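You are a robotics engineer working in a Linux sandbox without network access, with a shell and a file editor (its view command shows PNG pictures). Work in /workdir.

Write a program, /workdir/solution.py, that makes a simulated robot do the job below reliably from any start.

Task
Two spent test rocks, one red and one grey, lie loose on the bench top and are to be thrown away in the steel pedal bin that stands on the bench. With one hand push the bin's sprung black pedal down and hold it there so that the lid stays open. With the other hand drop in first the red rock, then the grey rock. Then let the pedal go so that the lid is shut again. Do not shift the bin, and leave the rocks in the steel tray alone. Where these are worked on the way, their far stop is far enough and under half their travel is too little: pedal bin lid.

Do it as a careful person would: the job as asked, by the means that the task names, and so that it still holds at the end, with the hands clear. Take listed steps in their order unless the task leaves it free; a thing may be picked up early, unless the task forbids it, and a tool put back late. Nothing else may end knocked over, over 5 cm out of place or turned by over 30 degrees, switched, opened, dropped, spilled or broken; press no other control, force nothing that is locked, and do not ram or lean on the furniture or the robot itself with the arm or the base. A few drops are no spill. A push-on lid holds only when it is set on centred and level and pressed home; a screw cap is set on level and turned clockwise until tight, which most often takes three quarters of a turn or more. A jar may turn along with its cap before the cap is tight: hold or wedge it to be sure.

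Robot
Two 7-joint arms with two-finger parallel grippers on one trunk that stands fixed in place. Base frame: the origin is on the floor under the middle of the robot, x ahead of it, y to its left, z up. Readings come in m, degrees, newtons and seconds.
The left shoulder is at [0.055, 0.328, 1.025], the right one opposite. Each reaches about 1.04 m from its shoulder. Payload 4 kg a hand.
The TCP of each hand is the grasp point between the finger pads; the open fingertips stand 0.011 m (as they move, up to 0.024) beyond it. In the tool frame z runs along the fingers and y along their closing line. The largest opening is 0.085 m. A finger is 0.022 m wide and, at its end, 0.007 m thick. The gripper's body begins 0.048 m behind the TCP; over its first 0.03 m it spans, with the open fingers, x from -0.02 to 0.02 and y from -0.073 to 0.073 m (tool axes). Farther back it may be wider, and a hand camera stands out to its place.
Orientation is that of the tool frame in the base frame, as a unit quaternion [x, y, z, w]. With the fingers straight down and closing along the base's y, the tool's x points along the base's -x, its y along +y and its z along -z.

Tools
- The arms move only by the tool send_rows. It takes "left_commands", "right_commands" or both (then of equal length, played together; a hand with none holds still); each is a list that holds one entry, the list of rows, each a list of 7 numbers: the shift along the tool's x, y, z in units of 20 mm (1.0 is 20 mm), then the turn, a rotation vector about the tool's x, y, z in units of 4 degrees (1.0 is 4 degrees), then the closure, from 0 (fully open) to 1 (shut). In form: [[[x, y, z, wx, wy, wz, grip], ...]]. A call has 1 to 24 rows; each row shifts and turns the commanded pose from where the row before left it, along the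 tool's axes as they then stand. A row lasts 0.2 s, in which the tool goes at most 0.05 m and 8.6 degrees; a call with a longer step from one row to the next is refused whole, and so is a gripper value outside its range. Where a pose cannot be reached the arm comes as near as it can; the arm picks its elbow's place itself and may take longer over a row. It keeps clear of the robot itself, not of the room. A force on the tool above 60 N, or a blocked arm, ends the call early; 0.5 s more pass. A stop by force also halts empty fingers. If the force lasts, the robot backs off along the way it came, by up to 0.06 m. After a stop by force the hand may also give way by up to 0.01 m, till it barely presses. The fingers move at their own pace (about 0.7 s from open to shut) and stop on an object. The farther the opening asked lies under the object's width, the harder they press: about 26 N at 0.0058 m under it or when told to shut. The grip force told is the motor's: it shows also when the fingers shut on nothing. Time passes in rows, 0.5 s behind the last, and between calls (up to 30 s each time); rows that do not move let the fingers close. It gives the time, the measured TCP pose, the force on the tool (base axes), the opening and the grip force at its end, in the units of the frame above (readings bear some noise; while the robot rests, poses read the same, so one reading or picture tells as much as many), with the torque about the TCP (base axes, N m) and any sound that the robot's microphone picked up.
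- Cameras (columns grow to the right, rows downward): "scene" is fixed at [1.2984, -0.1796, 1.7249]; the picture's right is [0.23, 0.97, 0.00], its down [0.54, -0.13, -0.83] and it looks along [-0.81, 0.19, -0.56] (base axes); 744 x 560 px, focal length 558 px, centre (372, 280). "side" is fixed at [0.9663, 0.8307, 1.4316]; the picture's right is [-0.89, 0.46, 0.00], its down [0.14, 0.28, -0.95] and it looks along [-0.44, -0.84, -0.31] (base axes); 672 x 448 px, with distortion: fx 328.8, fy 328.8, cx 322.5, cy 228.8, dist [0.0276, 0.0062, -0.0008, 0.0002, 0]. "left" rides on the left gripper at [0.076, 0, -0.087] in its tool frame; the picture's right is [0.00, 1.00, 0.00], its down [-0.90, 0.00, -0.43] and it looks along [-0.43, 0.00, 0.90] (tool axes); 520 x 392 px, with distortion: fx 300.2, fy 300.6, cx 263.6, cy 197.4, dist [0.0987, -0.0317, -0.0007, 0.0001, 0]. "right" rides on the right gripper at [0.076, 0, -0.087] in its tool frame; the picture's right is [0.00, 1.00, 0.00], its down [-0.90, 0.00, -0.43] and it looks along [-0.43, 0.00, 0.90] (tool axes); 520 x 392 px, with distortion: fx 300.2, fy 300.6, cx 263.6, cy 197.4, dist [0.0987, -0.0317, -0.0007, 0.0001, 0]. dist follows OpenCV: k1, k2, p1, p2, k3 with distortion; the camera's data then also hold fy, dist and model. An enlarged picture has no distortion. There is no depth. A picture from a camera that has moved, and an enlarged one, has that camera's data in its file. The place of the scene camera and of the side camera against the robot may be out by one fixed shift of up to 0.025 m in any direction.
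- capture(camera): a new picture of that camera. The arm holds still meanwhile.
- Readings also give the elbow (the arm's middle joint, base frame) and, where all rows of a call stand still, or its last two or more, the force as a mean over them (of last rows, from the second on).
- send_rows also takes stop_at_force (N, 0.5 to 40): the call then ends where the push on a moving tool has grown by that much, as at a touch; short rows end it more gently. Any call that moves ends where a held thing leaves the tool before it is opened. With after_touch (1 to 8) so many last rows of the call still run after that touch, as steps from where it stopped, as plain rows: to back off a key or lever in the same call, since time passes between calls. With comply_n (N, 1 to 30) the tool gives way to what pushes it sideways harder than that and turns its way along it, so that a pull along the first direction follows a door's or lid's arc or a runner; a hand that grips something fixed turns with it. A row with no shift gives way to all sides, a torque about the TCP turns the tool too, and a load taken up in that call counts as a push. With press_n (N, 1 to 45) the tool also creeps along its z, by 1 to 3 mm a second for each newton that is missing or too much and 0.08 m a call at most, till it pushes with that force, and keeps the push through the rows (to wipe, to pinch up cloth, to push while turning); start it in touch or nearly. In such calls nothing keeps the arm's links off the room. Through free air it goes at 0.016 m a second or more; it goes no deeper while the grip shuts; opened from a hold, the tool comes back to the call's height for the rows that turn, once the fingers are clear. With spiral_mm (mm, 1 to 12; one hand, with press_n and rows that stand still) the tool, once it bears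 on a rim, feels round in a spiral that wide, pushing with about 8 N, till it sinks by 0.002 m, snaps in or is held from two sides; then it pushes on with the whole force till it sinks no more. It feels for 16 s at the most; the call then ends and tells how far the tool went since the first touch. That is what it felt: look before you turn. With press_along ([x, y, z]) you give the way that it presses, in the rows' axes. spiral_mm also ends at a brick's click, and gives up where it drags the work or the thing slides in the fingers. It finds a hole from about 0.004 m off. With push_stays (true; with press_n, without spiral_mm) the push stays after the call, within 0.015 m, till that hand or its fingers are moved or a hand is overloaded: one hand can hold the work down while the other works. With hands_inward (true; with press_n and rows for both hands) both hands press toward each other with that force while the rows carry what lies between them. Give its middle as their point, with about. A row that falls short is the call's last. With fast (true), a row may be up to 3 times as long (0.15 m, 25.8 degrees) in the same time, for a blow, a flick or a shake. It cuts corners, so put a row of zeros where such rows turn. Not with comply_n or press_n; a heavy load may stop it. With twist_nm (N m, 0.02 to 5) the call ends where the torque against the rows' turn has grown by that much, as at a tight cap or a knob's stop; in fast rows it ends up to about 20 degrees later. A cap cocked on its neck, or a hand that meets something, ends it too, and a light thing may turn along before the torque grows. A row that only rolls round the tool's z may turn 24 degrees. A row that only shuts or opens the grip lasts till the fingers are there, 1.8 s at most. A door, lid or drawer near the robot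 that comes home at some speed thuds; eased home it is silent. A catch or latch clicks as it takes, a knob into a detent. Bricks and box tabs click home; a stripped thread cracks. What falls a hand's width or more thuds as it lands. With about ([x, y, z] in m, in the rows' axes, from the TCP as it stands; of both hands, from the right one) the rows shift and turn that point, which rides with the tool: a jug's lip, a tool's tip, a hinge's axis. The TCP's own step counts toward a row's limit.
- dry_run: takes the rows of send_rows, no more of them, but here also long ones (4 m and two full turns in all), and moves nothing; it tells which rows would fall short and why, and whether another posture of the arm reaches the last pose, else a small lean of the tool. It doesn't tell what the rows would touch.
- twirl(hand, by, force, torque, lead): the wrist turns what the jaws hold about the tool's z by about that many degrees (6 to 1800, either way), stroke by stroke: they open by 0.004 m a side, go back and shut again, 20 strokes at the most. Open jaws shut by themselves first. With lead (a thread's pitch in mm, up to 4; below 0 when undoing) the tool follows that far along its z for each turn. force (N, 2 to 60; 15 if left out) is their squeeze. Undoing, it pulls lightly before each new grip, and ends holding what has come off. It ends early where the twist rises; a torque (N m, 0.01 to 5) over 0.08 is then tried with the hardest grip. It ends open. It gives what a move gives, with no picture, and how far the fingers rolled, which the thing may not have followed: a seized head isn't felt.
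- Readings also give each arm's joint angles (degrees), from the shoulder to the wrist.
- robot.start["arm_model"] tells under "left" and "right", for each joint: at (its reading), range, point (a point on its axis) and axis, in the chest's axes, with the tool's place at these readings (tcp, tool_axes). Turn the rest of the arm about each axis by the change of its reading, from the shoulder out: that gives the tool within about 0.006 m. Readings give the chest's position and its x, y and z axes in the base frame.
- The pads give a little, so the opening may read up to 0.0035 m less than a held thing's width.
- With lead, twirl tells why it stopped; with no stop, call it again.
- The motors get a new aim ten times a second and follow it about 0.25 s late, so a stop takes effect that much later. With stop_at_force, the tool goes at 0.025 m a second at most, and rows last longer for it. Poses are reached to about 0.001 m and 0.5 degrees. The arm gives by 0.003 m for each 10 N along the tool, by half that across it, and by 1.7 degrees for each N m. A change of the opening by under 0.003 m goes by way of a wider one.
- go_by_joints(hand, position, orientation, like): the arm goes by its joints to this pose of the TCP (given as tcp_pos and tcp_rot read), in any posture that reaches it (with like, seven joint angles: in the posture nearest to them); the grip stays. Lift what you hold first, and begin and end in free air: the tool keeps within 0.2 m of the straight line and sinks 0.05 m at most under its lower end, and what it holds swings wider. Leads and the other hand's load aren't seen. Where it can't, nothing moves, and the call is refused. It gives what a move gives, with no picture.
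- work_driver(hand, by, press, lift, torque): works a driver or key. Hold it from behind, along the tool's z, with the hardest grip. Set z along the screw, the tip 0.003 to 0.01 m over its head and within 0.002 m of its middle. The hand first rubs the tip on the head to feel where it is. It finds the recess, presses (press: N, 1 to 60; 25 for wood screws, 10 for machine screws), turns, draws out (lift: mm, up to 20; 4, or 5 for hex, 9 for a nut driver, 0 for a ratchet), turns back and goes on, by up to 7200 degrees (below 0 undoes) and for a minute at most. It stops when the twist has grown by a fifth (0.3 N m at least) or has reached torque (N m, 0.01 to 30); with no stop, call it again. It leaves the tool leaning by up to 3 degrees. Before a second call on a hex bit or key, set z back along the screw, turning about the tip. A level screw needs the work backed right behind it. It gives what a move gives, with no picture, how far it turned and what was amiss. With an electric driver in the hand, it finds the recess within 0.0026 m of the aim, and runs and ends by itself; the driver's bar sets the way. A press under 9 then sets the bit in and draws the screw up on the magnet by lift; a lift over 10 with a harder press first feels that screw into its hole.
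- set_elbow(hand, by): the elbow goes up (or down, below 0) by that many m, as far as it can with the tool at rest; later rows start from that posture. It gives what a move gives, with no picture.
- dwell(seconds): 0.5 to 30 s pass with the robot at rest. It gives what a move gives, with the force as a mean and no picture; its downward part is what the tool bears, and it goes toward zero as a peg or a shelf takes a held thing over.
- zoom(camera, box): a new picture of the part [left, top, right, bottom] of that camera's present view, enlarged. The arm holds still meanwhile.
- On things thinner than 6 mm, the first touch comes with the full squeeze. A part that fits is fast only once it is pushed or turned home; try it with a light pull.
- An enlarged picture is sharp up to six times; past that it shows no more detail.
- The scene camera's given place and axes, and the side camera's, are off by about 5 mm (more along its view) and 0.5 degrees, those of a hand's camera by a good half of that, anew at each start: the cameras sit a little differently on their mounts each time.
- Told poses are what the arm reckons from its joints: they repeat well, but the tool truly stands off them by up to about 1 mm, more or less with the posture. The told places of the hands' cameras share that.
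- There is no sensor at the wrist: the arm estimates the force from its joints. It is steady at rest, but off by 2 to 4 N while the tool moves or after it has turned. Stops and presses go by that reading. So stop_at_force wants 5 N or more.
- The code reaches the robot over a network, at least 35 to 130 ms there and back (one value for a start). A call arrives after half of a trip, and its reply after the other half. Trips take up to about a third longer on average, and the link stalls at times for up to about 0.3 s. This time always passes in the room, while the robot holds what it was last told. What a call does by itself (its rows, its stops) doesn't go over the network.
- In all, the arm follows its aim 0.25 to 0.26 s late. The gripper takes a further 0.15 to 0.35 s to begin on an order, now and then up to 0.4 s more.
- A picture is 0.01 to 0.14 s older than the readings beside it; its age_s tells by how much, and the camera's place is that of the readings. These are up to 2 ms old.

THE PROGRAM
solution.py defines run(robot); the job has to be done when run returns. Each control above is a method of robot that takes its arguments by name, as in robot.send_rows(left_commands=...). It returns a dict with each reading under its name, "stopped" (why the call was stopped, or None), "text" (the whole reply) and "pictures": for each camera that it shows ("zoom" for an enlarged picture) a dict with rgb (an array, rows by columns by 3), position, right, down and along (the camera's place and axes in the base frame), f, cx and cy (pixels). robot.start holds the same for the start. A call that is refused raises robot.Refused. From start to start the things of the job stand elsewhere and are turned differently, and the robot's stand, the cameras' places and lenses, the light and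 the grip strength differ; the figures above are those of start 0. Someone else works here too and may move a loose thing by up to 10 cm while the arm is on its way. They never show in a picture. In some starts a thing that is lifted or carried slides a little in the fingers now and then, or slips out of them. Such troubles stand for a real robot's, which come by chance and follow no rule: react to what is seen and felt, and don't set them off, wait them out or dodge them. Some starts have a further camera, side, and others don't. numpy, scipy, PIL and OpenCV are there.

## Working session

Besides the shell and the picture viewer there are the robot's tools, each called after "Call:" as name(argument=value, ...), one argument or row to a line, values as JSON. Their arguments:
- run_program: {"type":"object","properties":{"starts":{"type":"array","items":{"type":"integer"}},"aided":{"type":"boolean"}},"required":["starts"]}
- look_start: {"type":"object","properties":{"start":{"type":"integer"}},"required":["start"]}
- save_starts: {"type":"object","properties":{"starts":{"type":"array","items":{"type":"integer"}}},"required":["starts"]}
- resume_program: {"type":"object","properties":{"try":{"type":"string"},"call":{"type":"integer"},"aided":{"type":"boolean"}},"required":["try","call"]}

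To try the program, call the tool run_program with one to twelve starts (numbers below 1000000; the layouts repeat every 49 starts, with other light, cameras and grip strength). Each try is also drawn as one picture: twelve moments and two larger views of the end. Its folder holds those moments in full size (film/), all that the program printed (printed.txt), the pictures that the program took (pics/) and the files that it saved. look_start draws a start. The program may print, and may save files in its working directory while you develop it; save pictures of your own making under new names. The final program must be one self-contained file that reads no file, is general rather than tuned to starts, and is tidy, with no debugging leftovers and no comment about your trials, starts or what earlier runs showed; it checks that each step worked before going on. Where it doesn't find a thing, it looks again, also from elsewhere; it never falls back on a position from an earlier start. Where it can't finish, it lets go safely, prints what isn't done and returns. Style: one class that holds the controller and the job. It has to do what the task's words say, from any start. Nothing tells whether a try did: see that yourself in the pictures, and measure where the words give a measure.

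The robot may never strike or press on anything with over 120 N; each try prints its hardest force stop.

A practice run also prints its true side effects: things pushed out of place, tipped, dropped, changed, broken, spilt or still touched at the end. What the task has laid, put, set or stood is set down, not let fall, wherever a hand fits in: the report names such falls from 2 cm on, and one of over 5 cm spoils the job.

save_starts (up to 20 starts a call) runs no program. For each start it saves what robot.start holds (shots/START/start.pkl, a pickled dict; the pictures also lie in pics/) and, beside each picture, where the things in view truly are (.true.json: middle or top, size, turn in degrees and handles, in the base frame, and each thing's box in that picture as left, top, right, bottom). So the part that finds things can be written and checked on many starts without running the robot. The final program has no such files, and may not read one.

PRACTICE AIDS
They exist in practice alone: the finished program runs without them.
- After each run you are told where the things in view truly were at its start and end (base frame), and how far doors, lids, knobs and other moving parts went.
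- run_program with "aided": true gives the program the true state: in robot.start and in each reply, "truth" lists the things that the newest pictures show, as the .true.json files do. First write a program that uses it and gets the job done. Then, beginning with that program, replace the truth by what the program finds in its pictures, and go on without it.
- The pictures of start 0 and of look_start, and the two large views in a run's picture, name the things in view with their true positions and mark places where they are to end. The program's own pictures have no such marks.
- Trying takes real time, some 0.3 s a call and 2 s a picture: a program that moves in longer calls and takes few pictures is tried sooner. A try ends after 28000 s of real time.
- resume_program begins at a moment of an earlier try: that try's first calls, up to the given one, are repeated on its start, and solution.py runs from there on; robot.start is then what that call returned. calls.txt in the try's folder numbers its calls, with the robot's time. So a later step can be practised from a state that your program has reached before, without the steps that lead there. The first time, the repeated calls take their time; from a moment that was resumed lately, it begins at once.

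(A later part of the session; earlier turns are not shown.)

```bash
cd /workdir && cat src/50_see.py
```

```text
    # ---------------------------------------------------------------- looking

    def look(self, camera):
        picture = self.robot.capture(camera=camera)["pictures"][camera]
        balls = np.vstack([POST] + [self.standing_arm(hand) for hand in HANDS])
        balls[:, 3] += 0.001 if camera in HANDS else 0.015
        view = {**make_view(picture, balls), "camera": camera}
        if camera in self.tint:
            label_pixels(view, self.tint[camera])
        return view

    def look_at(self, hands, target, direction, distance):
        """Take the best placed of these hands' cameras to where it sees the target, and look."""
        plans = {hand: self.plan_look(hand, target, direction, distance) for hand in hands}
        hand = min(hands, key=lambda hand: plans[hand]["cost"])
        if plans[hand]["gap"] > 0.02 and self.travel(hand, plans[hand]["postures"][0]):
            return [self.look(hand)]
        return []

    def lift_cameras(self, rise, turn):
        """Lift both hands straight up and turn them by a rotation vector in the base frame."""
        count, commands = 10, {}
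        for hand in HANDS:
            frame, step = self.pose(hand)[1], np.array(turn) / count
            rows = []
            for _ in range(count):
                rows.append([*(rise / count * UP @ frame / 0.02).tolist(),
                             *(np.degrees(step @ frame) / 4).tolist(), self.closure(hand)])
                frame = Rotation.from_rotvec(step).as_matrix() @ frame
            commands[hand + "_commands"] = [rows]
        self.command("send_rows", **commands)

    def go_to_lookout(self, *hands):
        """Take the hands back to where they first looked from. False if one didn't get there."""
        return all([np.abs(self.joints(hand) - self.lookout[hand]).max() < 0.1
                    or self.travel(hand, self.lookout[hand]) for hand in hands])

    def spot_bin(self, views):
        """Where the bin's black foot and rim show best in the views, and by what lead."""
        step = 0.006
        centres = np.stack(np.meshgrid(np.arange(0.2, 1.05, step), np.arange(-0.9, 0.9, step),
                                       indexing="ij"), -1)
        bands = (((0.125, 0.787), (0.142, BENCH_Z), (0.122, 0.818)),
                 ((0.125, 1.113), (0.122, 1.096), (0.112, 1.134)))
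        score = sum(ndimage.maximum_filter(black_band_score(view, centres, band),
                                           3 if view["camera"] in HANDS else 11)
                    for view in views for band in bands)
        score = ndimage.gaussian_filter(score, 1)
        centre = centres.reshape(-1, 2)[score.argmax()]
        return centre, score.max() - score[np.linalg.norm(centres - centre, axis=-1) > 0.09].max()

    def turn_bin(self, centre):
        """The pose near the centre at which the bin's pedal shows best."""
        offsets = np.linspace(-0.012, 0.012, 5)
        poses = np.stack(np.meshgrid(centre[0] + offsets, centre[1] + offsets,
                                     np.radians(np.arange(-180, 180, 4))), -1).reshape(-1, 3)
        return poses[sum(bin_score(view, poses, 0.009) for view in self.views).argmax()]

    def fit_bin(self, pose):
        """Refine the bin's pose on the edges in the hand cameras' views; near views count most."""
        pedal = from_bin_frame(np.array([PEDAL_MIDDLE, 0.0, PEDAL_Z]), pose)
        for margin in (0.009, 0.006, 0.004, 0.003):
            poses = pose + margin * self.random.normal(size=(300, 3)) * [0.8, 0.8, 6.0]
            score = sum(bin_score(view, poses, margin) / np.sum((view["position"] - pedal) ** 2)
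                        for view in self.views)
            pose = poses[np.argsort(score)[-12:]].mean(0)
        return pose

    def in_sight(self, view, points):
        """Pixels of the points, and whether the line of sight passes clear of the bin and its pedal."""
        pixels, seen = project(view, points)
        eye = view["position"]
        seen &= ~behind_bin(eye, landing(eye, points, BENCH_Z), self.bin, 0.132, 1.16)
        return pixels, seen & (pedal_distance(landing(eye, points, PEDAL_Z - 0.005), self.bin) > 0.01)

    def outline_bench(self):
        """Find the bench top's outline, and the floor beyond it."""
        for hand in HANDS:
            views = [view for view in self.views if view["camera"] == hand]
            self.tint[hand] = bench_tint(views, self.bin)
            for view in views:
                label_pixels(view, self.tint[hand])
        grid = level_grid(MAP_ORIGIN[:2], MAP_ORIGIN[:2] + CELL * np.array(MAP_SHAPE[:2]), CELL, BENCH_Z)
        bench, grey, count = np.zeros((3,) + MAP_SHAPE[:2])
        for view in self.views:
            pixels, seen = self.in_sight(view, grid)
            bench += seen * sample(view["bench"], pixels)
            grey += seen * sample(view["grey"], pixels)
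            count += seen
        top = ndimage.binary_opening(bench > 0.6 * count + 0.2, np.ones((3, 3)))
        labels, _ = ndimage.label(top)
        sizes = np.bincount(labels[top])
        cells = grid[top & (sizes[labels] > 0.2 * sizes.max()), :2].astype(np.float32)
        corners = cv2.approxPolyDP(cv2.convexHull(cells), 1.2 * CELL, True)[:, 0]
        sides = np.roll(corners, -1, 0) - corners
        inward = unit(sides[:, ::-1] * [-1, 1])
        front = (np.linalg.norm(sides, axis=1) * ((corners * inward).sum(1) > 0)).argmax()
        depth, along = (grid[..., :2] - corners[front]) @ inward[front], grid[..., :2] @ unit(sides[front])
        ends = corners @ unit(sides[front])
        self.inland = np.min([depth, along - ends.min(), ends.max() - along], 0) + CELL / 2
        self.floor = (depth < CELL) | (self.inland < 2 * CELL) & ndimage.binary_closing(
            top | (grey > 0.5 * count), np.ones((5, 5)))

    def measure_rock(self, view, name, near):
        """The rock's middle and its widths, if the view shows a blob of its size and shape there."""
        step = 0.0012
        grid = level_grid(near[:2] - 0.07, near[:2] + 0.07, step, ROCK_Z)
        likeness = rock_likeness(view, *self.in_sight(view, grid), step)[name]
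        mask = cv2.GaussianBlur(likeness, (0, 0), 1.5) > 0.45
        labels, count = ndimage.label(ndimage.binary_opening(ndimage.binary_fill_holes(mask), iterations=3))
        overlap = np.bincount(labels[np.linalg.norm(grid - near, axis=-1) < 0.015], minlength=count + 1)[1:]
        if not overlap.any():
            return None
        points = grid[labels == overlap.argmax() + 1]
        filled = len(points) * step ** 2 / cv2.contourArea(cv2.convexHull(points[:, :2].astype(np.float32)))
        sight = near - view["position"]
        away, stretch = unit(sight * [1, 1, 0]), np.hypot(1, 0.55 * np.hypot(*sight[:2]) / sight[2])
        as_from_above = points - (1 - 1 / stretch) * np.outer(points @ away, away)
        widths = np.ptp(as_from_above @ heading(WIDTH_TURNS).T, axis=0)
        if not (0.018 < widths.min() < 0.054 and 0.034 < widths.max() < 0.07 and filled > 0.88):
            return None
        return {"place": points.mean(0), "widths": widths}

    def find_rock(self, name, views):
        """The rock of this colour as the views show it, or None."""
        step, score, count = 0.004, 0, 0
        grid = level_grid((0.1, -0.95), (1.05, 0.95), step, ROCK_Z)
        core, ring = (0, 0.015 / step), (0.032 / step, 0.046 / step)
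        for view in views:
            pixels, valid = self.in_sight(view, grid)
            likeness = rock_likeness(view, pixels, valid, step)[name]
            whole = ring_mean(valid, *core) > 0.85
            valid &= self.edge_distance(landing(view["position"], grid, BENCH_Z)) > 0
            bare = valid * sample(view["bench"], pixels) * (1 - likeness)
            alone = ring_mean(bare, *ring) / (ring_mean(valid, *ring) + 0.03)
            score, count = score + whole * ring_mean(likeness, *core) * alone ** 2, count + whole
        reach = np.min([np.linalg.norm(grid - self.chain[hand]["point"][1], axis=-1) for hand in HANDS], 0)
        score *= (reach < 0.94) * (self.edge_distance(grid) > -CELL) / (count + 0.7)
        if self.clutter is not None:
            score *= self.clutter_distance(grid) > 0.01
        for _ in range(4):
            best = np.unravel_index(score.argmax(), score.shape)
            if score[best] < 0.25:
                break
            ranked = sorted(views, key=lambda view: unit(grid[best] - view["position"])[2])
            rocks = [rock for view in ranked if (rock := self.measure_rock(view, name, grid[best]))]
            if len(rocks) >= 0.4 * count[best]:
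                return {**rocks[0], "place": np.median([rock["place"] for rock in rocks], 0)}
            score[np.linalg.norm(grid - grid[best], axis=-1) < 0.04] = 0
        return None

    def map_clutter(self):
        """Carve the space over the bench with every line of sight that ends on bare bench."""
        levels = BENCH_Z + np.arange(0, CLUTTER_HEIGHT, CELL)
        base = level_grid(MAP_ORIGIN[:2], MAP_ORIGIN[:2] + CELL * np.array(MAP_SHAPE[:2]), CELL, 0.0)
        voxels = base[:, :, None] + levels[:, None] * UP
        free, full = np.zeros((2,) + voxels.shape[:-1])
        for view in self.views:
            eye = view["position"]
            ends = landing(eye, voxels, BENCH_Z)
            pixels, seen = self.in_sight(view, ends)
            seen &= self.edge_distance(ends) > 2 * CELL
            for rock in self.rocks.values():
                seen &= unit(voxels - eye) @ unit(rock["place"] - eye) < np.cos(
                    (ROCK_RADIUS + 0.008) / np.linalg.norm(rock["place"] - eye))
            bare = sample(cv2.erode(view["bench"], np.ones((5, 5))), pixels) > 0.5
            free, full = free + seen * bare, full + seen * ~bare
        clear = (free[..., 0] >= np.maximum(0.5 * full[..., 0], 1)) | self.floor
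        clear |= np.linalg.norm(base[..., :2] - self.bin[:2], axis=-1) < 0.15
        clear |= pedal_distance(base, self.bin) < 0.025
        for rock in self.rocks.values():
            clear |= np.linalg.norm((base - rock["place"])[..., :2], axis=-1) < ROCK_RADIUS + 0.012
        footprint = ndimage.binary_opening(~clear, np.ones((4, 4)))
        overhang = ndimage.binary_dilation(footprint, iterations=4)
        taken = (free < 0.26 * full + 0.1) & ((full >= 3) & overhang[..., None] | footprint[..., None])
        height = np.max(taken * np.arange(1, len(levels) + 1), -1)
        self.height = height
        solid = np.arange(MAP_SHAPE[2]) < height[..., None]
        self.clutter = CELL * (ndimage.distance_transform_edt(~solid) - 0.3)

    def lid_is_open(self, *cameras):
        """Whether a camera sees the black inside of the bin; None if none is placed to tell."""
        spots = np.vstack([radius * heading(np.linspace(-1.9, 1.9, 20)) for radius in (0.03, 0.06, 0.09)])
        spots = from_bin_frame(spots + RIM_Z * UP, self.bin)
        verdict = None
        for view in map(self.look, cameras):
            pixels, seen = project(view, spots)
            seen &= bin_distance(np.linspace(view["position"], spots, 120), self.bin, LID_OPEN, False).min(0) > 0.005
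            if seen.sum() > 15:
                verdict = bool(np.percentile(sample(view["light"], pixels)[seen], 20) < BLACK)
            if verdict:
                break
        return verdict

    def find_bin(self):
        """Find the bin from afar, then look round it until its pedal has been seen from close by."""
        views = [self.look(camera) for camera in self.robot.start["pictures"]]
        for swivel in (0.5, -1.0, 0.5, None):
            centre, lead = self.spot_bin(views)
            if lead > 1.0:
                break
            if swivel is None:
                raise Stuck("the bin was not found")
            self.lift_cameras(0.01, swivel * UP)
            views += [self.look(hand) for hand in HANDS]
        self.views = [view for view in views if view["camera"] in HANDS]
        self.bin = np.r_[centre, np.pi]
        foot, away = np.r_[centre, BENCH_Z], unit(np.r_[centre, 0.0])
        axes = np.array([away, np.cross(UP, away)])
        for hand in HANDS:
            self.go_to_lookout(OTHER[hand])
            for offset, slant in SIGHTS[hand]:
                self.views += self.look_at([hand], foot + offset @ axes, slant @ axes - UP, 0.53)
        ring = np.c_[np.tile(centre, (24, 1)), np.radians(np.arange(0, 360, 15))]
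        for attempt in range(6):
            self.bin = self.fit_bin(self.turn_bin(centre))
            match = max(pedal_score(view, self.bin[None], 0.006)[0][0] for view in self.views)
            if attempt and match > 0.7:
                return
            cover = sum(pedal_score(view, ring, 0.006)[1] for view in self.views)
            outward = heading(self.bin[2] if attempt % 2 == 0 and match > 0.4 else ring[cover.argmin(), 2])
            self.views += self.look_at(HANDS, foot + PEDAL_END * outward, -0.5 * outward - UP, 0.42)
        raise Stuck("the pedal was not found")

    def search_for(self, name, hands):
        """Look for a rock where it was last, then over all of the bench within reach."""
        around = self.last_place.get(name, np.r_[self.bin[:2], ROCK_Z]) * [1, 1, 0] + ROCK_Z * UP
        spots = level_grid((0.2, -0.9), (1.0, 0.9), 0.04, ROCK_Z).reshape(-1, 3)
        spots = spots[(self.edge_distance(spots) > 0) & (self.clutter_distance(spots + 0.2 * UP) > 0)
                      & (np.linalg.norm((spots - self.bin)[:, :2], axis=1) > BIN_RADIUS + 0.02)]
        effort, views = np.linalg.norm(spots - around, axis=1), []
        for _ in range(10):
            spot = spots[effort.argmin()]
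            effort += 0.25 * (np.linalg.norm(spots - spot, axis=1) < 0.08)
            for view in self.look_at(hands, spot, 0.35 * unit(np.r_[self.bin[:2], ROCK_Z] - spot) - UP, 0.45):
                effort += 0.4 * self.in_sight(view, spots)[1]
                views.append(view)
                rock = self.find_rock(name, views[-1:])
                if rock:
                    self.rocks[name] = rock
                    return views
        return []

    def survey(self):
        """Find the bin and both rocks, and map what else stands on the bench."""
        self.find_bin()
        self.clutter = None
        self.outline_bench()
        self.rocks = {name: rock for name in self.to_do if (rock := self.find_rock(name, self.views))}
        for name in self.to_do:
            if name not in self.rocks:
                self.views += self.search_for(name, HANDS)
            if name not in self.rocks:
                raise Stuck(f"the {name} rock was not found")
        self.map_clutter()
```

```bash
cd /workdir && cat src/90_job.py; cat dev/build.py dev/tail_log.py
```

```text
    # ---------------------------------------------------------------- the pedal

    def best_of(self, planner, *arguments, **changes):
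        """The planner's best stroke, searched for harder while it is cramped but within reach."""
        plans = []
        for effort in (1, 2, 3):
            plans.append(planner(*arguments, effort=effort, **changes))
            if plans[-1]["gap"] >= GOOD_GAP or plans[-1]["cost"] > 0.5:
                break
        return min(plans, key=lambda plan: plan["cost"])

    def tread_options(self, hand, opening, rocks):
        """Strokes for this hand on the pedal, each rated with the work that it leaves to the other.

        The first takes no heed of the other arm; the second keeps out of its best postures.
        """
        other = OTHER[hand]

        def work(arm):
            return [self.best_of(self.plan_drop, other, arm=arm)] + [
                self.best_of(self.plan_pick, other, rock, arm=arm, lid=LID_OPEN, rocks=[]) for rock in rocks]

        arm = self.standing_arm(other)[-SHOULDER_BALLS:]
        for heedful in (False, True):
            if heedful:
                plans = work(self.standing_arm(hand)[-SHOULDER_BALLS:])
                arm = self.standing_arm(other, np.vstack([plan["postures"][[0, -1]] for plan in plans]), ROCK_OPENING)
            tread = self.best_of(self.plan_tread, hand, opening, arm=arm, rocks=rocks)
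            if tread["gap"] < LEAST_GAP:
                return
            plans = [tread] + work(self.standing_arm(hand, tread["postures"][-1], opening))
            needed = plans[:2] + [{"gap": max(plan["gap"], 0.0)} for plan in plans[2:]]
            yield {"hand": hand, "plan": tread, "gap": min(plan["gap"] for plan in needed),
                   "cost": sum(min(plan["cost"], 0.2) for plan in plans)}

    def choose_tread(self, hands, rocks):
        """Choose the hand and the stroke for the pedal that leave most room to drop in these rocks."""
        options = []
        for opening in (0.0, WIDE_OPEN):
            for option in (option for hand in hands for option in self.tread_options(hand, opening, rocks)):
                if option["gap"] >= LEAST_GAP:
                    options.append(option)
                if option["gap"] >= GOOD_GAP:
                    break
            if any(option["plan"]["gap"] >= FAIR_GAP for option in options):
                break
        if not options:
            raise Stuck("the pedal and the bin's mouth can't both be reached")
        best = min(options, key=lambda option: option["cost"])
        self.treader, self.picker = best["hand"], OTHER[best["hand"]]
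        return best["plan"]

    def step_aside(self, hand, **changes):
        """Move the hand out of the way, if it is near to what the changes bring."""
        if self.gap(hand, self.joints(hand)[None], self.world(hand, **changes))[0] > 0.04:
            return True
        plan = self.plan_aside(hand, **changes)
        return plan["gap"] > GOOD_GAP and self.travel(hand, plan["postures"][0])

    def keep_pedal_down(self):
        """Press on in small steps until the pedal bears on its stop, at the height it should."""
        hand = self.treader
        for _ in range(14):
            height, force = self.pose(hand)[0][2] - self.treading[-1][2], self.state[hand + "_ft_force"][2]
            if height < -0.009:
                break
            if force > PEDAL_FORCE and height < 0.005:
                return
            if force > 2.5 * PEDAL_FORCE or not self.shift(hand, -max(0.002, height / 2) * UP, 0.01):
                break
        raise Stuck("the pedal could not be held down")

    def tread(self, plan):
        """Push the pedal down with the fingertips and hold it there."""
        hand = self.treader
        self.set_opening(hand, plan["opening"])
        way = np.vstack([np.linspace(self.joints(hand), plan["postures"][0], 4), plan["postures"][-1]])
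        if not (self.step_aside(self.picker, arm=self.standing_arm(hand, way), lid=LID_SWING)
                and self.travel(hand, plan["postures"][0])):
            raise Stuck("no way to the pedal was found")
        view = self.look(hand)
        self.views.append(view)
        self.bin = self.fit_bin(self.bin)
        match, share = pedal_score(view, self.bin[None], 0.006)
        if share[0] > 0.4 and match[0] < 0.2 * share[0]:
            raise Stuck("the pedal is no longer where it was seen")
        offset = from_bin_frame(into_bin_frame(plan["points"][-1], plan["bin"]), self.bin) - plan["points"][-1]
        start, over, bottom = (point + offset for point in plan["points"])
        if not self.slide(hand, over, 0.025, stop_at_force=TOUCH_FORCE):
            self.slide(hand, start, 0.05)
            raise Stuck("the way to the pedal is blocked")
        self.treading = start, over, bottom
        self.shift(hand, bottom - over, 0.015, stop_at_force=2.2 * PEDAL_FORCE)
        self.keep_pedal_down()

    def let_pedal_go(self):
        """Ease the pedal up so that the lid comes home softly, and draw the hand back."""
        hand, (start, over, bottom) = self.treader, self.treading
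        self.step_aside(self.picker, lid=LID_SWING)
        for _ in range(10):
            rest = bottom[2] + PEDAL_TRAVEL + 0.002 - self.pose(hand)[0][2]
            if rest > 0.012:
                self.shift(hand, (rest - 0.009) * UP, 0.01)
            elif rest > 0:
                self.shift(hand, 0.0045 * UP, 0.001)
        self.treading = None
        self.slide(hand, over, 0.05)
        self.slide(hand, start, 0.08)

    # ---------------------------------------------------------------- the rocks

    def fetch(self, name):
        """Pick a rock up off the bench. False if it can't be found or got at as things stand."""
        hand = self.picker
        for attempt in range(6):
            if self.treading:
                self.keep_pedal_down()
            self.set_opening(hand, ROCK_OPENING)
            if name not in self.rocks and not self.search_for(name, [hand]):
                return False
            plan = self.best_of(self.plan_pick, hand, self.rocks[name])
            if plan["gap"] < (FAIR_GAP if self.treading else LEAST_GAP) or not self.travel(hand, plan["postures"][0]):
                return False
            if self.pinch(name, plan, attempt):
                return True
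        return False

    def pinch(self, name, plan, attempt):
        """Go down on the rock, looking on the way whether it still lies there, grip it and lift it."""
        hand, planned = self.picker, self.rocks.pop(name)
        self.last_place[name] = planned["place"]
        for point in plan["points"][1:]:
            rock = self.find_rock(name, [self.look(hand)]) or (planned if attempt % 3 == 2 else None)
            offset = np.full(3, np.inf) if rock is None else rock["place"] - planned["place"]
            if np.linalg.norm(offset) > 0.016 or not self.slide(hand, point + offset, 0.025,
                                                                stop_at_force=TOUCH_FORCE):
                break
        else:
            seen = width_across(rock, plan["genes"][0])
            firm = max(seen - 0.01 - 0.003 * attempt, 0.021)  # a narrower hold has only caught a corner
            if self.set_opening(hand, firm - 0.006) > firm:
                self.carrier, self.pickup = hand, plan
                self.set_opening(hand, 0.0)
            else:
                self.set_opening(hand, ROCK_OPENING)
        self.slide(hand, plan["points"][0], 0.06)
        if rock and not self.carrier:
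            self.rocks[name] = rock
        return self.carrier == hand

    def put_back(self):
        """Set the held rock down where it was picked up."""
        hand, plan = self.carrier, self.pickup
        if self.travel(hand, plan["postures"][0]):
            self.slide(hand, plan["points"][-1], 0.025, stop_at_force=TOUCH_FORCE)
            self.carrier = None
            self.set_opening(hand, ROCK_OPENING)
            self.slide(hand, plan["points"][0], 0.06)

    def drop(self, name):
        """Carry the held rock into the bin's mouth and let it go. False if it fell elsewhere."""
        hand = self.picker
        plan = self.best_of(self.plan_drop, hand)
        if plan["gap"] < LEAST_GAP:
            raise Stuck("the bin's mouth is out of reach")
        entered = self.travel(hand, plan["postures"][0])
        if entered:
            self.keep_pedal_down()
            if self.lid_is_open(hand, "scene") is False:
                raise Stuck("the lid did not open")
            self.slide(hand, plan["points"][-1], 0.025, stop_at_force=TOUCH_FORCE)
        place, frame = self.pose(hand)
        self.last_place[name] = place = place + 0.012 * frame[:, 2]
        off_centre = np.linalg.norm(place[:2] - self.bin[:2])
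        if entered and self.carrier and off_centre < 0.088:
            self.carrier = None
            self.set_opening(hand, DROP_OPENING)
            if not self.heard_fall:
                self.set_opening(hand, WIDE_OPEN)
        if entered:
            self.slide(hand, plan["points"][0], 0.05)
        if self.carrier or off_centre > BIN_RADIUS + 0.05:
            return False
        if self.heard_fall and off_centre < 0.088:
            return True
        self.keep_pedal_down()
        if self.search_for(name, [hand]):
            return False
        print(f"The {name} rock left the hand at the bin's mouth and is nowhere on the bench.")
        return True

    def barred(self, name, plan):
        """Whether this stroke on the pedal and the picking of this rock get in each other's way."""
        world = self.world(self.treader, arm=POST, lid=LID_SWING, opening=plan["opening"], touching="pedal")
        if self.gap(self.treader, plan["postures"], world).min() < min(plan["gap"], GOOD_GAP) - 0.001:
            return True
        arm = self.standing_arm(self.treader, plan["postures"][-1], plan["opening"])
        return self.plan_pick(self.picker, self.rocks[name], arm=arm, lid=LID_OPEN)["cost"] > 0.025

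    def dispose(self, name, plan):
        """Get one rock into the bin. It is picked up first only where the treading arm would bar it."""
        early = plan is not None and self.barred(name, plan)
        for _ in range(12):
            if not self.treading and (self.carrier or not early):
                self.tread(plan or self.choose_tread([self.treader], [self.rocks[n] for n in self.to_do[1:]]))
                plan = None
            elif self.carrier:
                if self.drop(name):
                    return
            elif not self.fetch(name):
                if not self.treading:
                    raise Stuck(f"the {name} rock could not be picked up")
                self.let_pedal_go()
                self.go_to_lookout(self.treader)
                early = True
        raise Stuck(f"the {name} rock did not go in after several attempts")

    # ---------------------------------------------------------------- the job

    def stand_down(self):
        """Let the pedal go, set down a rock that is still held, and take both hands clear."""
        if self.treading:
            self.let_pedal_go()
        if self.carrier:
            self.go_to_lookout(self.treader)
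            self.put_back()
        if self.bin is not None and not self.go_to_lookout(self.picker, self.treader):
            self.go_to_lookout(self.picker, self.treader)

    def do_job(self):
        """Survey the bench and throw the rocks away; after a setback, begin afresh with what is left."""
        self.lift_cameras(0.17, (0.0, -0.3, 0.0))
        self.lookout = {hand: self.joints(hand) for hand in HANDS}
        for _ in range(3):
            try:
                self.survey()
                plan = self.choose_tread(HANDS, [self.rocks[name] for name in self.to_do[1:]])
                while self.to_do:
                    self.dispose(self.to_do[0], plan)
                    self.to_do, plan = self.to_do[1:], None
            except (Stuck, self.robot.Refused) as reason:
                print(f"Setback: {reason}.")
            self.stand_down()
            if self.carrier or not self.to_do:
                break
        if self.to_do:
            print("Not done: not in the bin:", ", ".join(f"the {name} rock" for name in self.to_do))
        elif self.lid_is_open("scene", *HANDS):
            print("Not done: the lid has not shut.")
        else:
            print("Done: both rocks are in the bin and its lid is shut.")


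def run(robot):
    RockDisposal(robot).do_job()
import glob,sys
core=''.join(open(f).read() for f in sorted(glob.glob('/workdir/src/*.py')))
open('/workdir/dev/core.py','w').write(core)
if len(sys.argv)>1:
    tail='' if sys.argv[1]=='final' else '\n\n'+open(sys.argv[1]).read()
    open('/workdir/solution.py','w').write(core+tail)
import pickle, time, traceback, sys
LOG=open('log.txt','w')
def fmt(x):
    if isinstance(x,dict):
        if 'gap' in x: return 'gap %.3f cost %.3f genes %s'%(x['gap'],x['cost'],np.round(x['genes'],3).tolist())
        if 'place' in x: return 'rock %s'%np.round(x['place'][:2],3).tolist()
        return 'view' if 'rgb' in x else 'dict'
    if isinstance(x,np.ndarray): return str(np.round(x,3).tolist()) if x.size<8 else 'arr'
    if isinstance(x,(list,tuple)): return '['+', '.join(fmt(y) for y in x[:6])+']'
    if isinstance(x,float): return '%.3f'%x
    return str(x)
class Dev(RockDisposal):
    depth=0;calls=0
    def note(self,*a): print('%6.1f %3d'%(self.state['t'],self.calls),'  '*self.depth+' '.join(map(str,a)),file=LOG,flush=True)
    def command(self,control,**k):
        try: r=super().command(control,**k)
        except self.robot.Refused as e: self.note('REFUSED',control,str(e)[:260],np.round(k.get('like',[0])).tolist(),'from',self.state.get(k.get('hand','')+'_joint angles'));raise
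        self.calls+=1
        if control=='go_by_joints':
            q=np.array(r[k['hand']+'_joint angles']);d=q-k['like']
            if np.abs(d).max()>12: self.note('LIKE',np.round(k['like']).tolist(),'miss',np.round(d).tolist(),'elbow off %.3f'%np.linalg.norm(np.diff(self.forward(k['hand'],np.radians([q,k['like']]))[2][:,3],axis=0)))
        extra=[l for l in r['text'].split('\n') if 'heard' in l]
        if r['stopped'] or extra:
            self.note('!!',control,r['stopped'],extra,[(np.round(r[h+'_tcp_pos'],3).tolist(),r[h+'_ft_force'],r[h+'_gripper_width']) for h in HANDS])
            if r['stopped']: print('STOP t=%.0f'%r['t'],str(r['stopped'])[:90])
        return r
    def look(self,camera):
        v=super().look(camera);self.calls+=1
        self.raw.append((camera,{k:v[k] for k in('rgb','position','right','down','along','f','fy','cx','cy','dist')},{k:x for k,x in self.state.items() if k not in('pictures','text','arm_model','truth')}))
        self.note('look',camera,'#%d'%(len(self.raw)-1));return v
def wrap(name):
    f=getattr(Dev,name)
    def g(self,*a,**k):
        big=name in('survey','find_bin','tread','fetch','pinch','drop','let_pedal_go','search_for','choose_tread','dispose','step_aside','stand_down','put_back')
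        if big: self.note('>',name,*[fmt(x) for x in a if isinstance(x,str)])
        self.depth+=big
        try: r=f(self,*a,**k)
        except Exception as e: self.note('EXC',name,repr(e));raise
        finally: self.depth-=big
        if name not in('slide','travel','go_to') or not r: self.note(name,*[fmt(x) for x in a if isinstance(x,str)],k.get('effort',''),'->',fmt(r))
        if name=='fit_bin': self.note('  match',np.round(np.ravel(pedal_score(self.views[-1],r[None],0.006)),2))
        if name=='keep_pedal_down': self.note('  height %.4f'%(self.pose(self.treader)[0][2]-self.treading[-1][2]),self.state[self.treader+'_ft_force'])
        return r
    setattr(Dev,name,g)
for n in 'survey find_bin spot_bin fit_bin find_rock tread fetch pinch drop let_pedal_go search_for choose_tread dispose step_aside plan_tread plan_pick plan_drop plan_aside barred lid_is_open keep_pedal_down slide travel go_to set_opening stand_down put_back'.split(): wrap(n)
def run(robot):
    J=Dev(robot);J.raw=[]
    try: J.do_job()
    finally: pickle.dump((robot.start,J.raw),open('views.pkl','wb'))
```

Call:
run_program(
  starts=[32,33,36,37,38,62,68,75],
)

```text
start 32: the program ran to its end; ended at 313 s after 176 calls; force stops 0; side effects: none; picture: runs/013_start32/film.png
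truly, at the start (base frame, m): pedal bin lid middle [0.62, -0.321, 1.138], turned to -0.0 degrees (shut 0.0, open 94.0); test rock middle [0.38, -0.023, 0.789], turned 80.0 degrees; pedal bin middle [0.62, -0.32, 0.947], turned 0.0 degrees; test rock middle [0.51, 0.07, 0.789], turned 115.0 degrees; pedal middle [0.62, -0.47, 0.814], turned to -0.0 degrees (shut 0.0, open 6.0)
truly, at the end (base frame, m): pedal bin lid middle [0.619, -0.321, 1.139], turned to -0.0 degrees (shut 0.0, open 94.0); test rock middle [0.563, -0.372, 0.808], turned -64.0 degrees; pedal bin middle [0.62, -0.32, 0.948], turned 0.0 degrees; test rock middle [0.552, -0.28, 0.813], turned -143.0 degrees
truly, parts that move: pedal bin lid turns from 0 (shut) to 94 (open) degrees: -0 at the start, -0 to 68.2 on the way, -0 at the end; pedal turns from 0 (shut) to 6 (open) degrees: -0 at the start, -0 to 6.5 on the way, -0 at the end; bench scale tare button slides from 0 (shut) to 2 (open) mm: -0 at the start, -0 to -0 on the way, -0 at the end
Done: both rocks are in the bin and its lid is shut.

start 33: the program ran to its end; ended at 252 s after 141 calls; force stops 0; side effects: none; picture: runs/013_start33/film.png
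truly, at the start (base frame, m): pedal bin lid middle [0.694, -0.194, 1.138], turned to -0.0 degrees (shut 0.0, open 94.0); test rock middle [0.528, 0.267, 0.789], turned 101.0 degrees; pedal bin middle [0.694, -0.193, 0.947], turned -25.0 degrees; test rock middle [0.515, 0.345, 0.789], turned -7.0 degrees; pedal middle [0.63, -0.329, 0.814], turned to -0.0 degrees (shut 0.0, open 6.0)
truly, at the end (base frame, m): pedal bin lid middle [0.694, -0.194, 1.138], turned to -0.0 degrees (shut 0.0, open 94.0); test rock middle [0.78, -0.213, 0.807], turned 63.0 degrees; pedal bin middle [0.694, -0.193, 0.947], turned -25.0 degrees; test rock middle [0.78, -0.147, 0.812], turned -58.0 degrees
truly, parts that move: pedal bin lid turns from 0 (shut) to 94 (open) degrees: -0 at the start, -0 to 68.2 on the way, -0 at the end; pedal turns from 0 (shut) to 6 (open) degrees: -0 at the start, -0 to 6.5 on the way, -0 at the end; bench scale tare button slides from 0 (shut) to 2 (open) mm: -0 at the start, -0 to -0 on the way, -0 at the end
Done: both rocks are in the bin and its lid is shut.

start 36: the program ran to its end; ended at 226 s after 120 calls; force stops 0; side effects: none; picture: runs/013_start36/film.png
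truly, at the start (base frame, m): pedal bin lid middle [0.671, -0.002, 1.138], turned to -0.0 degrees (shut 0.0, open 94.0); test rock middle [0.436, 0.099, 0.789], turned -160.0 degrees; pedal bin middle [0.672, -0.002, 0.947], turned -82.0 degrees; test rock middle [0.56, 0.27, 0.789], turned 4.0 degrees
truly, at the end (base frame, m): pedal bin lid middle [0.671, -0.002, 1.138], turned to -0.0 degrees (shut 0.0, open 94.0); test rock middle [0.655, -0.069, 0.813], turned -80.0 degrees; pedal bin middle [0.672, -0.002, 0.947], turned -82.0 degrees; test rock middle [0.718, -0.066, 0.82], turned -119.0 degrees
truly, parts that move: pedal bin lid turns from 0 (shut) to 94 (open) degrees: -0 at the start, -0 to 68.2 on the way, -0 at the end; pedal turns from 0 (shut) to 6 (open) degrees: -0 at the start, -0 to 6.5 on the way, -0 at the end
Done: both rocks are in the bin and its lid is shut.

start 37: the program ran to its end; ended at 255 s after 144 calls; force stops 0; side effects: none; picture: runs/013_start37/film.png
truly, at the start (base frame, m): pedal bin lid middle [0.765, -0.07, 1.138], turned to -0.0 degrees (shut 0.0, open 94.0); test rock middle [0.573, 0.08, 0.789], turned -111.0 degrees; pedal bin middle [0.765, -0.071, 0.947], turned 168.0 degrees; test rock middle [0.678, 0.341, 0.789], turned -128.0 degrees
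truly, at the end (base frame, m): pedal bin lid middle [0.766, -0.07, 1.138], turned to -0.0 degrees (shut 0.0, open 94.0); test rock middle [0.812, -0.03, 0.813], turned -29.0 degrees; pedal bin middle [0.766, -0.071, 0.947], turned 168.0 degrees; test rock middle [0.8, 0.017, 0.813], turned 119.0 degrees
truly, parts that move: pedal bin lid turns from 0 (shut) to 94 (open) degrees: -0 at the start, -0 to 68.2 on the way, -0 at the end; pedal turns from 0 (shut) to 6 (open) degrees: -0 at the start, -0 to 6.5 on the way, -0 at the end
Done: both rocks are in the bin and its lid is shut.

start 38: the program ran to its end; ended at 281 s after 150 calls; force stops 0; side effects: none; picture: runs/013_start38/film.png
truly, at the start (base frame, m): pedal bin lid middle [0.719, -0.287, 1.138], turned to -0.0 degrees (shut 0.0, open 94.0); test rock middle [0.523, -0.059, 0.789], turned -108.0 degrees; pedal bin middle [0.719, -0.288, 0.947], turned 167.0 degrees; test rock middle [0.622, 0.071, 0.789], turned 48.0 degrees
truly, at the end (base frame, m): pedal bin lid middle [0.72, -0.287, 1.138], turned to -0.0 degrees (shut 0.0, open 94.0); test rock middle [0.664, -0.315, 0.813], turned -39.0 degrees; pedal bin middle [0.719, -0.288, 0.947], turned 167.0 degrees; test rock middle [0.692, -0.2, 0.813], turned -140.0 degrees
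truly, parts that move: pedal bin lid turns from 0 (shut) to 94 (open) degrees: -0 at the start, -0 to 68.2 on the way, -0 at the end; pedal turns from 0 (shut) to 6 (open) degrees: -0 at the start, -0 to 6.5 on the way, -0 at the end; bench scale tare button slides from 0 (shut) to 2 (open) mm: -0 at the start, -0 to -0 on the way, -0 at the end
Done: both rocks are in the bin and its lid is shut.

start 62: the program ran to its end; ended at 254 s after 147 calls; force stops 0; side effects: none; picture: runs/013_start62/film.png
truly, at the start (base frame, m): pedal bin lid middle [0.638, -0.207, 1.138], turned to -0.0 degrees (shut 0.0, open 94.0); test rock middle [0.383, -0.076, 0.789], turned 160.0 degrees; pedal bin middle [0.638, -0.206, 0.947], turned -7.0 degrees; test rock middle [0.578, 0.159, 0.789], turned 49.0 degrees; pedal middle [0.618, -0.355, 0.814], turned to -0.0 degrees (shut 0.0, open 6.0)
truly, at the end (base frame, m): pedal bin lid middle [0.638, -0.207, 1.138], turned to -0.0 degrees (shut 0.0, open 94.0); test rock middle [0.604, -0.199, 0.813], turned 64.0 degrees; pedal bin middle [0.638, -0.206, 0.947], turned -7.0 degrees; test rock middle [0.628, -0.248, 0.812], turned 45.0 degrees
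truly, parts that move: pedal bin lid turns from 0 (shut) to 94 (open) degrees: -0 at the start, -0 to 68.2 on the way, -0 at the end; pedal turns from 0 (shut) to 6 (open) degrees: -0 at the start, -0 to 6.5 on the way, -0 at the end; bench scale tare button slides from 0 (shut) to 2 (open) mm: -0 at the start, -0 to -0 on the way, -0 at the end
Done: both rocks are in the bin and its lid is shut.

start 68: the program ran to its end; ended at 344 s after 176 calls; force stops 0; side effects: none; picture: runs/013_start68/film.png
truly, at the start (base frame, m): pedal bin lid middle [0.679, -0.281, 1.138], turned to -0.0 degrees (shut 0.0, open 94.0); test rock middle [0.497, 0.195, 0.789], turned 175.0 degrees; pedal bin middle [0.678, -0.28, 0.947], turned 45.0 degrees; test rock middle [0.619, 0.303, 0.789], turned -26.0 degrees
truly, at the end (base frame, m): pedal bin lid middle [0.679, -0.281, 1.138], turned to -0.0 degrees (shut 0.0, open 94.0); test rock middle [0.73, -0.214, 0.807], turned 137.0 degrees; pedal bin middle [0.679, -0.28, 0.947], turned 46.0 degrees; test rock middle [0.724, -0.361, 0.812], turned -153.0 degrees
truly, parts that move: pedal bin lid turns from 0 (shut) to 94 (open) degrees: -0 at the start, -0 to 68.2 on the way, -0 at the end; pedal turns from 0 (shut) to 6 (open) degrees: -0 at the start, -0 to 6.5 on the way, -0 at the end; bench scale tare button slides from 0 (shut) to 2 (open) mm: -0 at the start, -0 to -0 on the way, -0 at the end
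Done: both rocks are in the bin and its lid is shut.

start 75: the program ran to its end; ended at 216 s after 113 calls; force stops 0; side effects: none; picture: runs/013_start75/film.png
truly, at the start (base frame, m): pedal bin lid middle [0.689, -0.224, 1.138], turned to -0.0 degrees (shut 0.0, open 94.0); test rock middle [0.861, 0.056, 0.789], turned 93.0 degrees; pedal bin middle [0.689, -0.225, 0.947], turned 147.0 degrees; test rock middle [0.813, 0.269, 0.789], turned -169.0 degrees
truly, at the end (base frame, m): pedal bin lid middle [0.689, -0.223, 1.138], turned to -0.0 degrees (shut 0.0, open 94.0); test rock middle [0.756, -0.165, 0.813], turned 19.0 degrees; pedal bin middle [0.689, -0.224, 0.948], turned 147.0 degrees; test rock middle [0.643, -0.295, 0.812], turned -71.0 degrees
truly, parts that move: pedal bin lid turns from 0 (shut) to 94 (open) degrees: -0 at the start, -0 to 68.2 on the way, -0 at the end; bench scale tare button slides from 0 (shut) to 2 (open) mm: -0 at the start, -0 to -0 on the way, -0 at the end; pedal turns from 0 (shut) to 6 (open) degrees: -0 at the start, -0 to 6.5 on the way, -0 at the end
Done: both rocks are in the bin and its lid is shut.
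```

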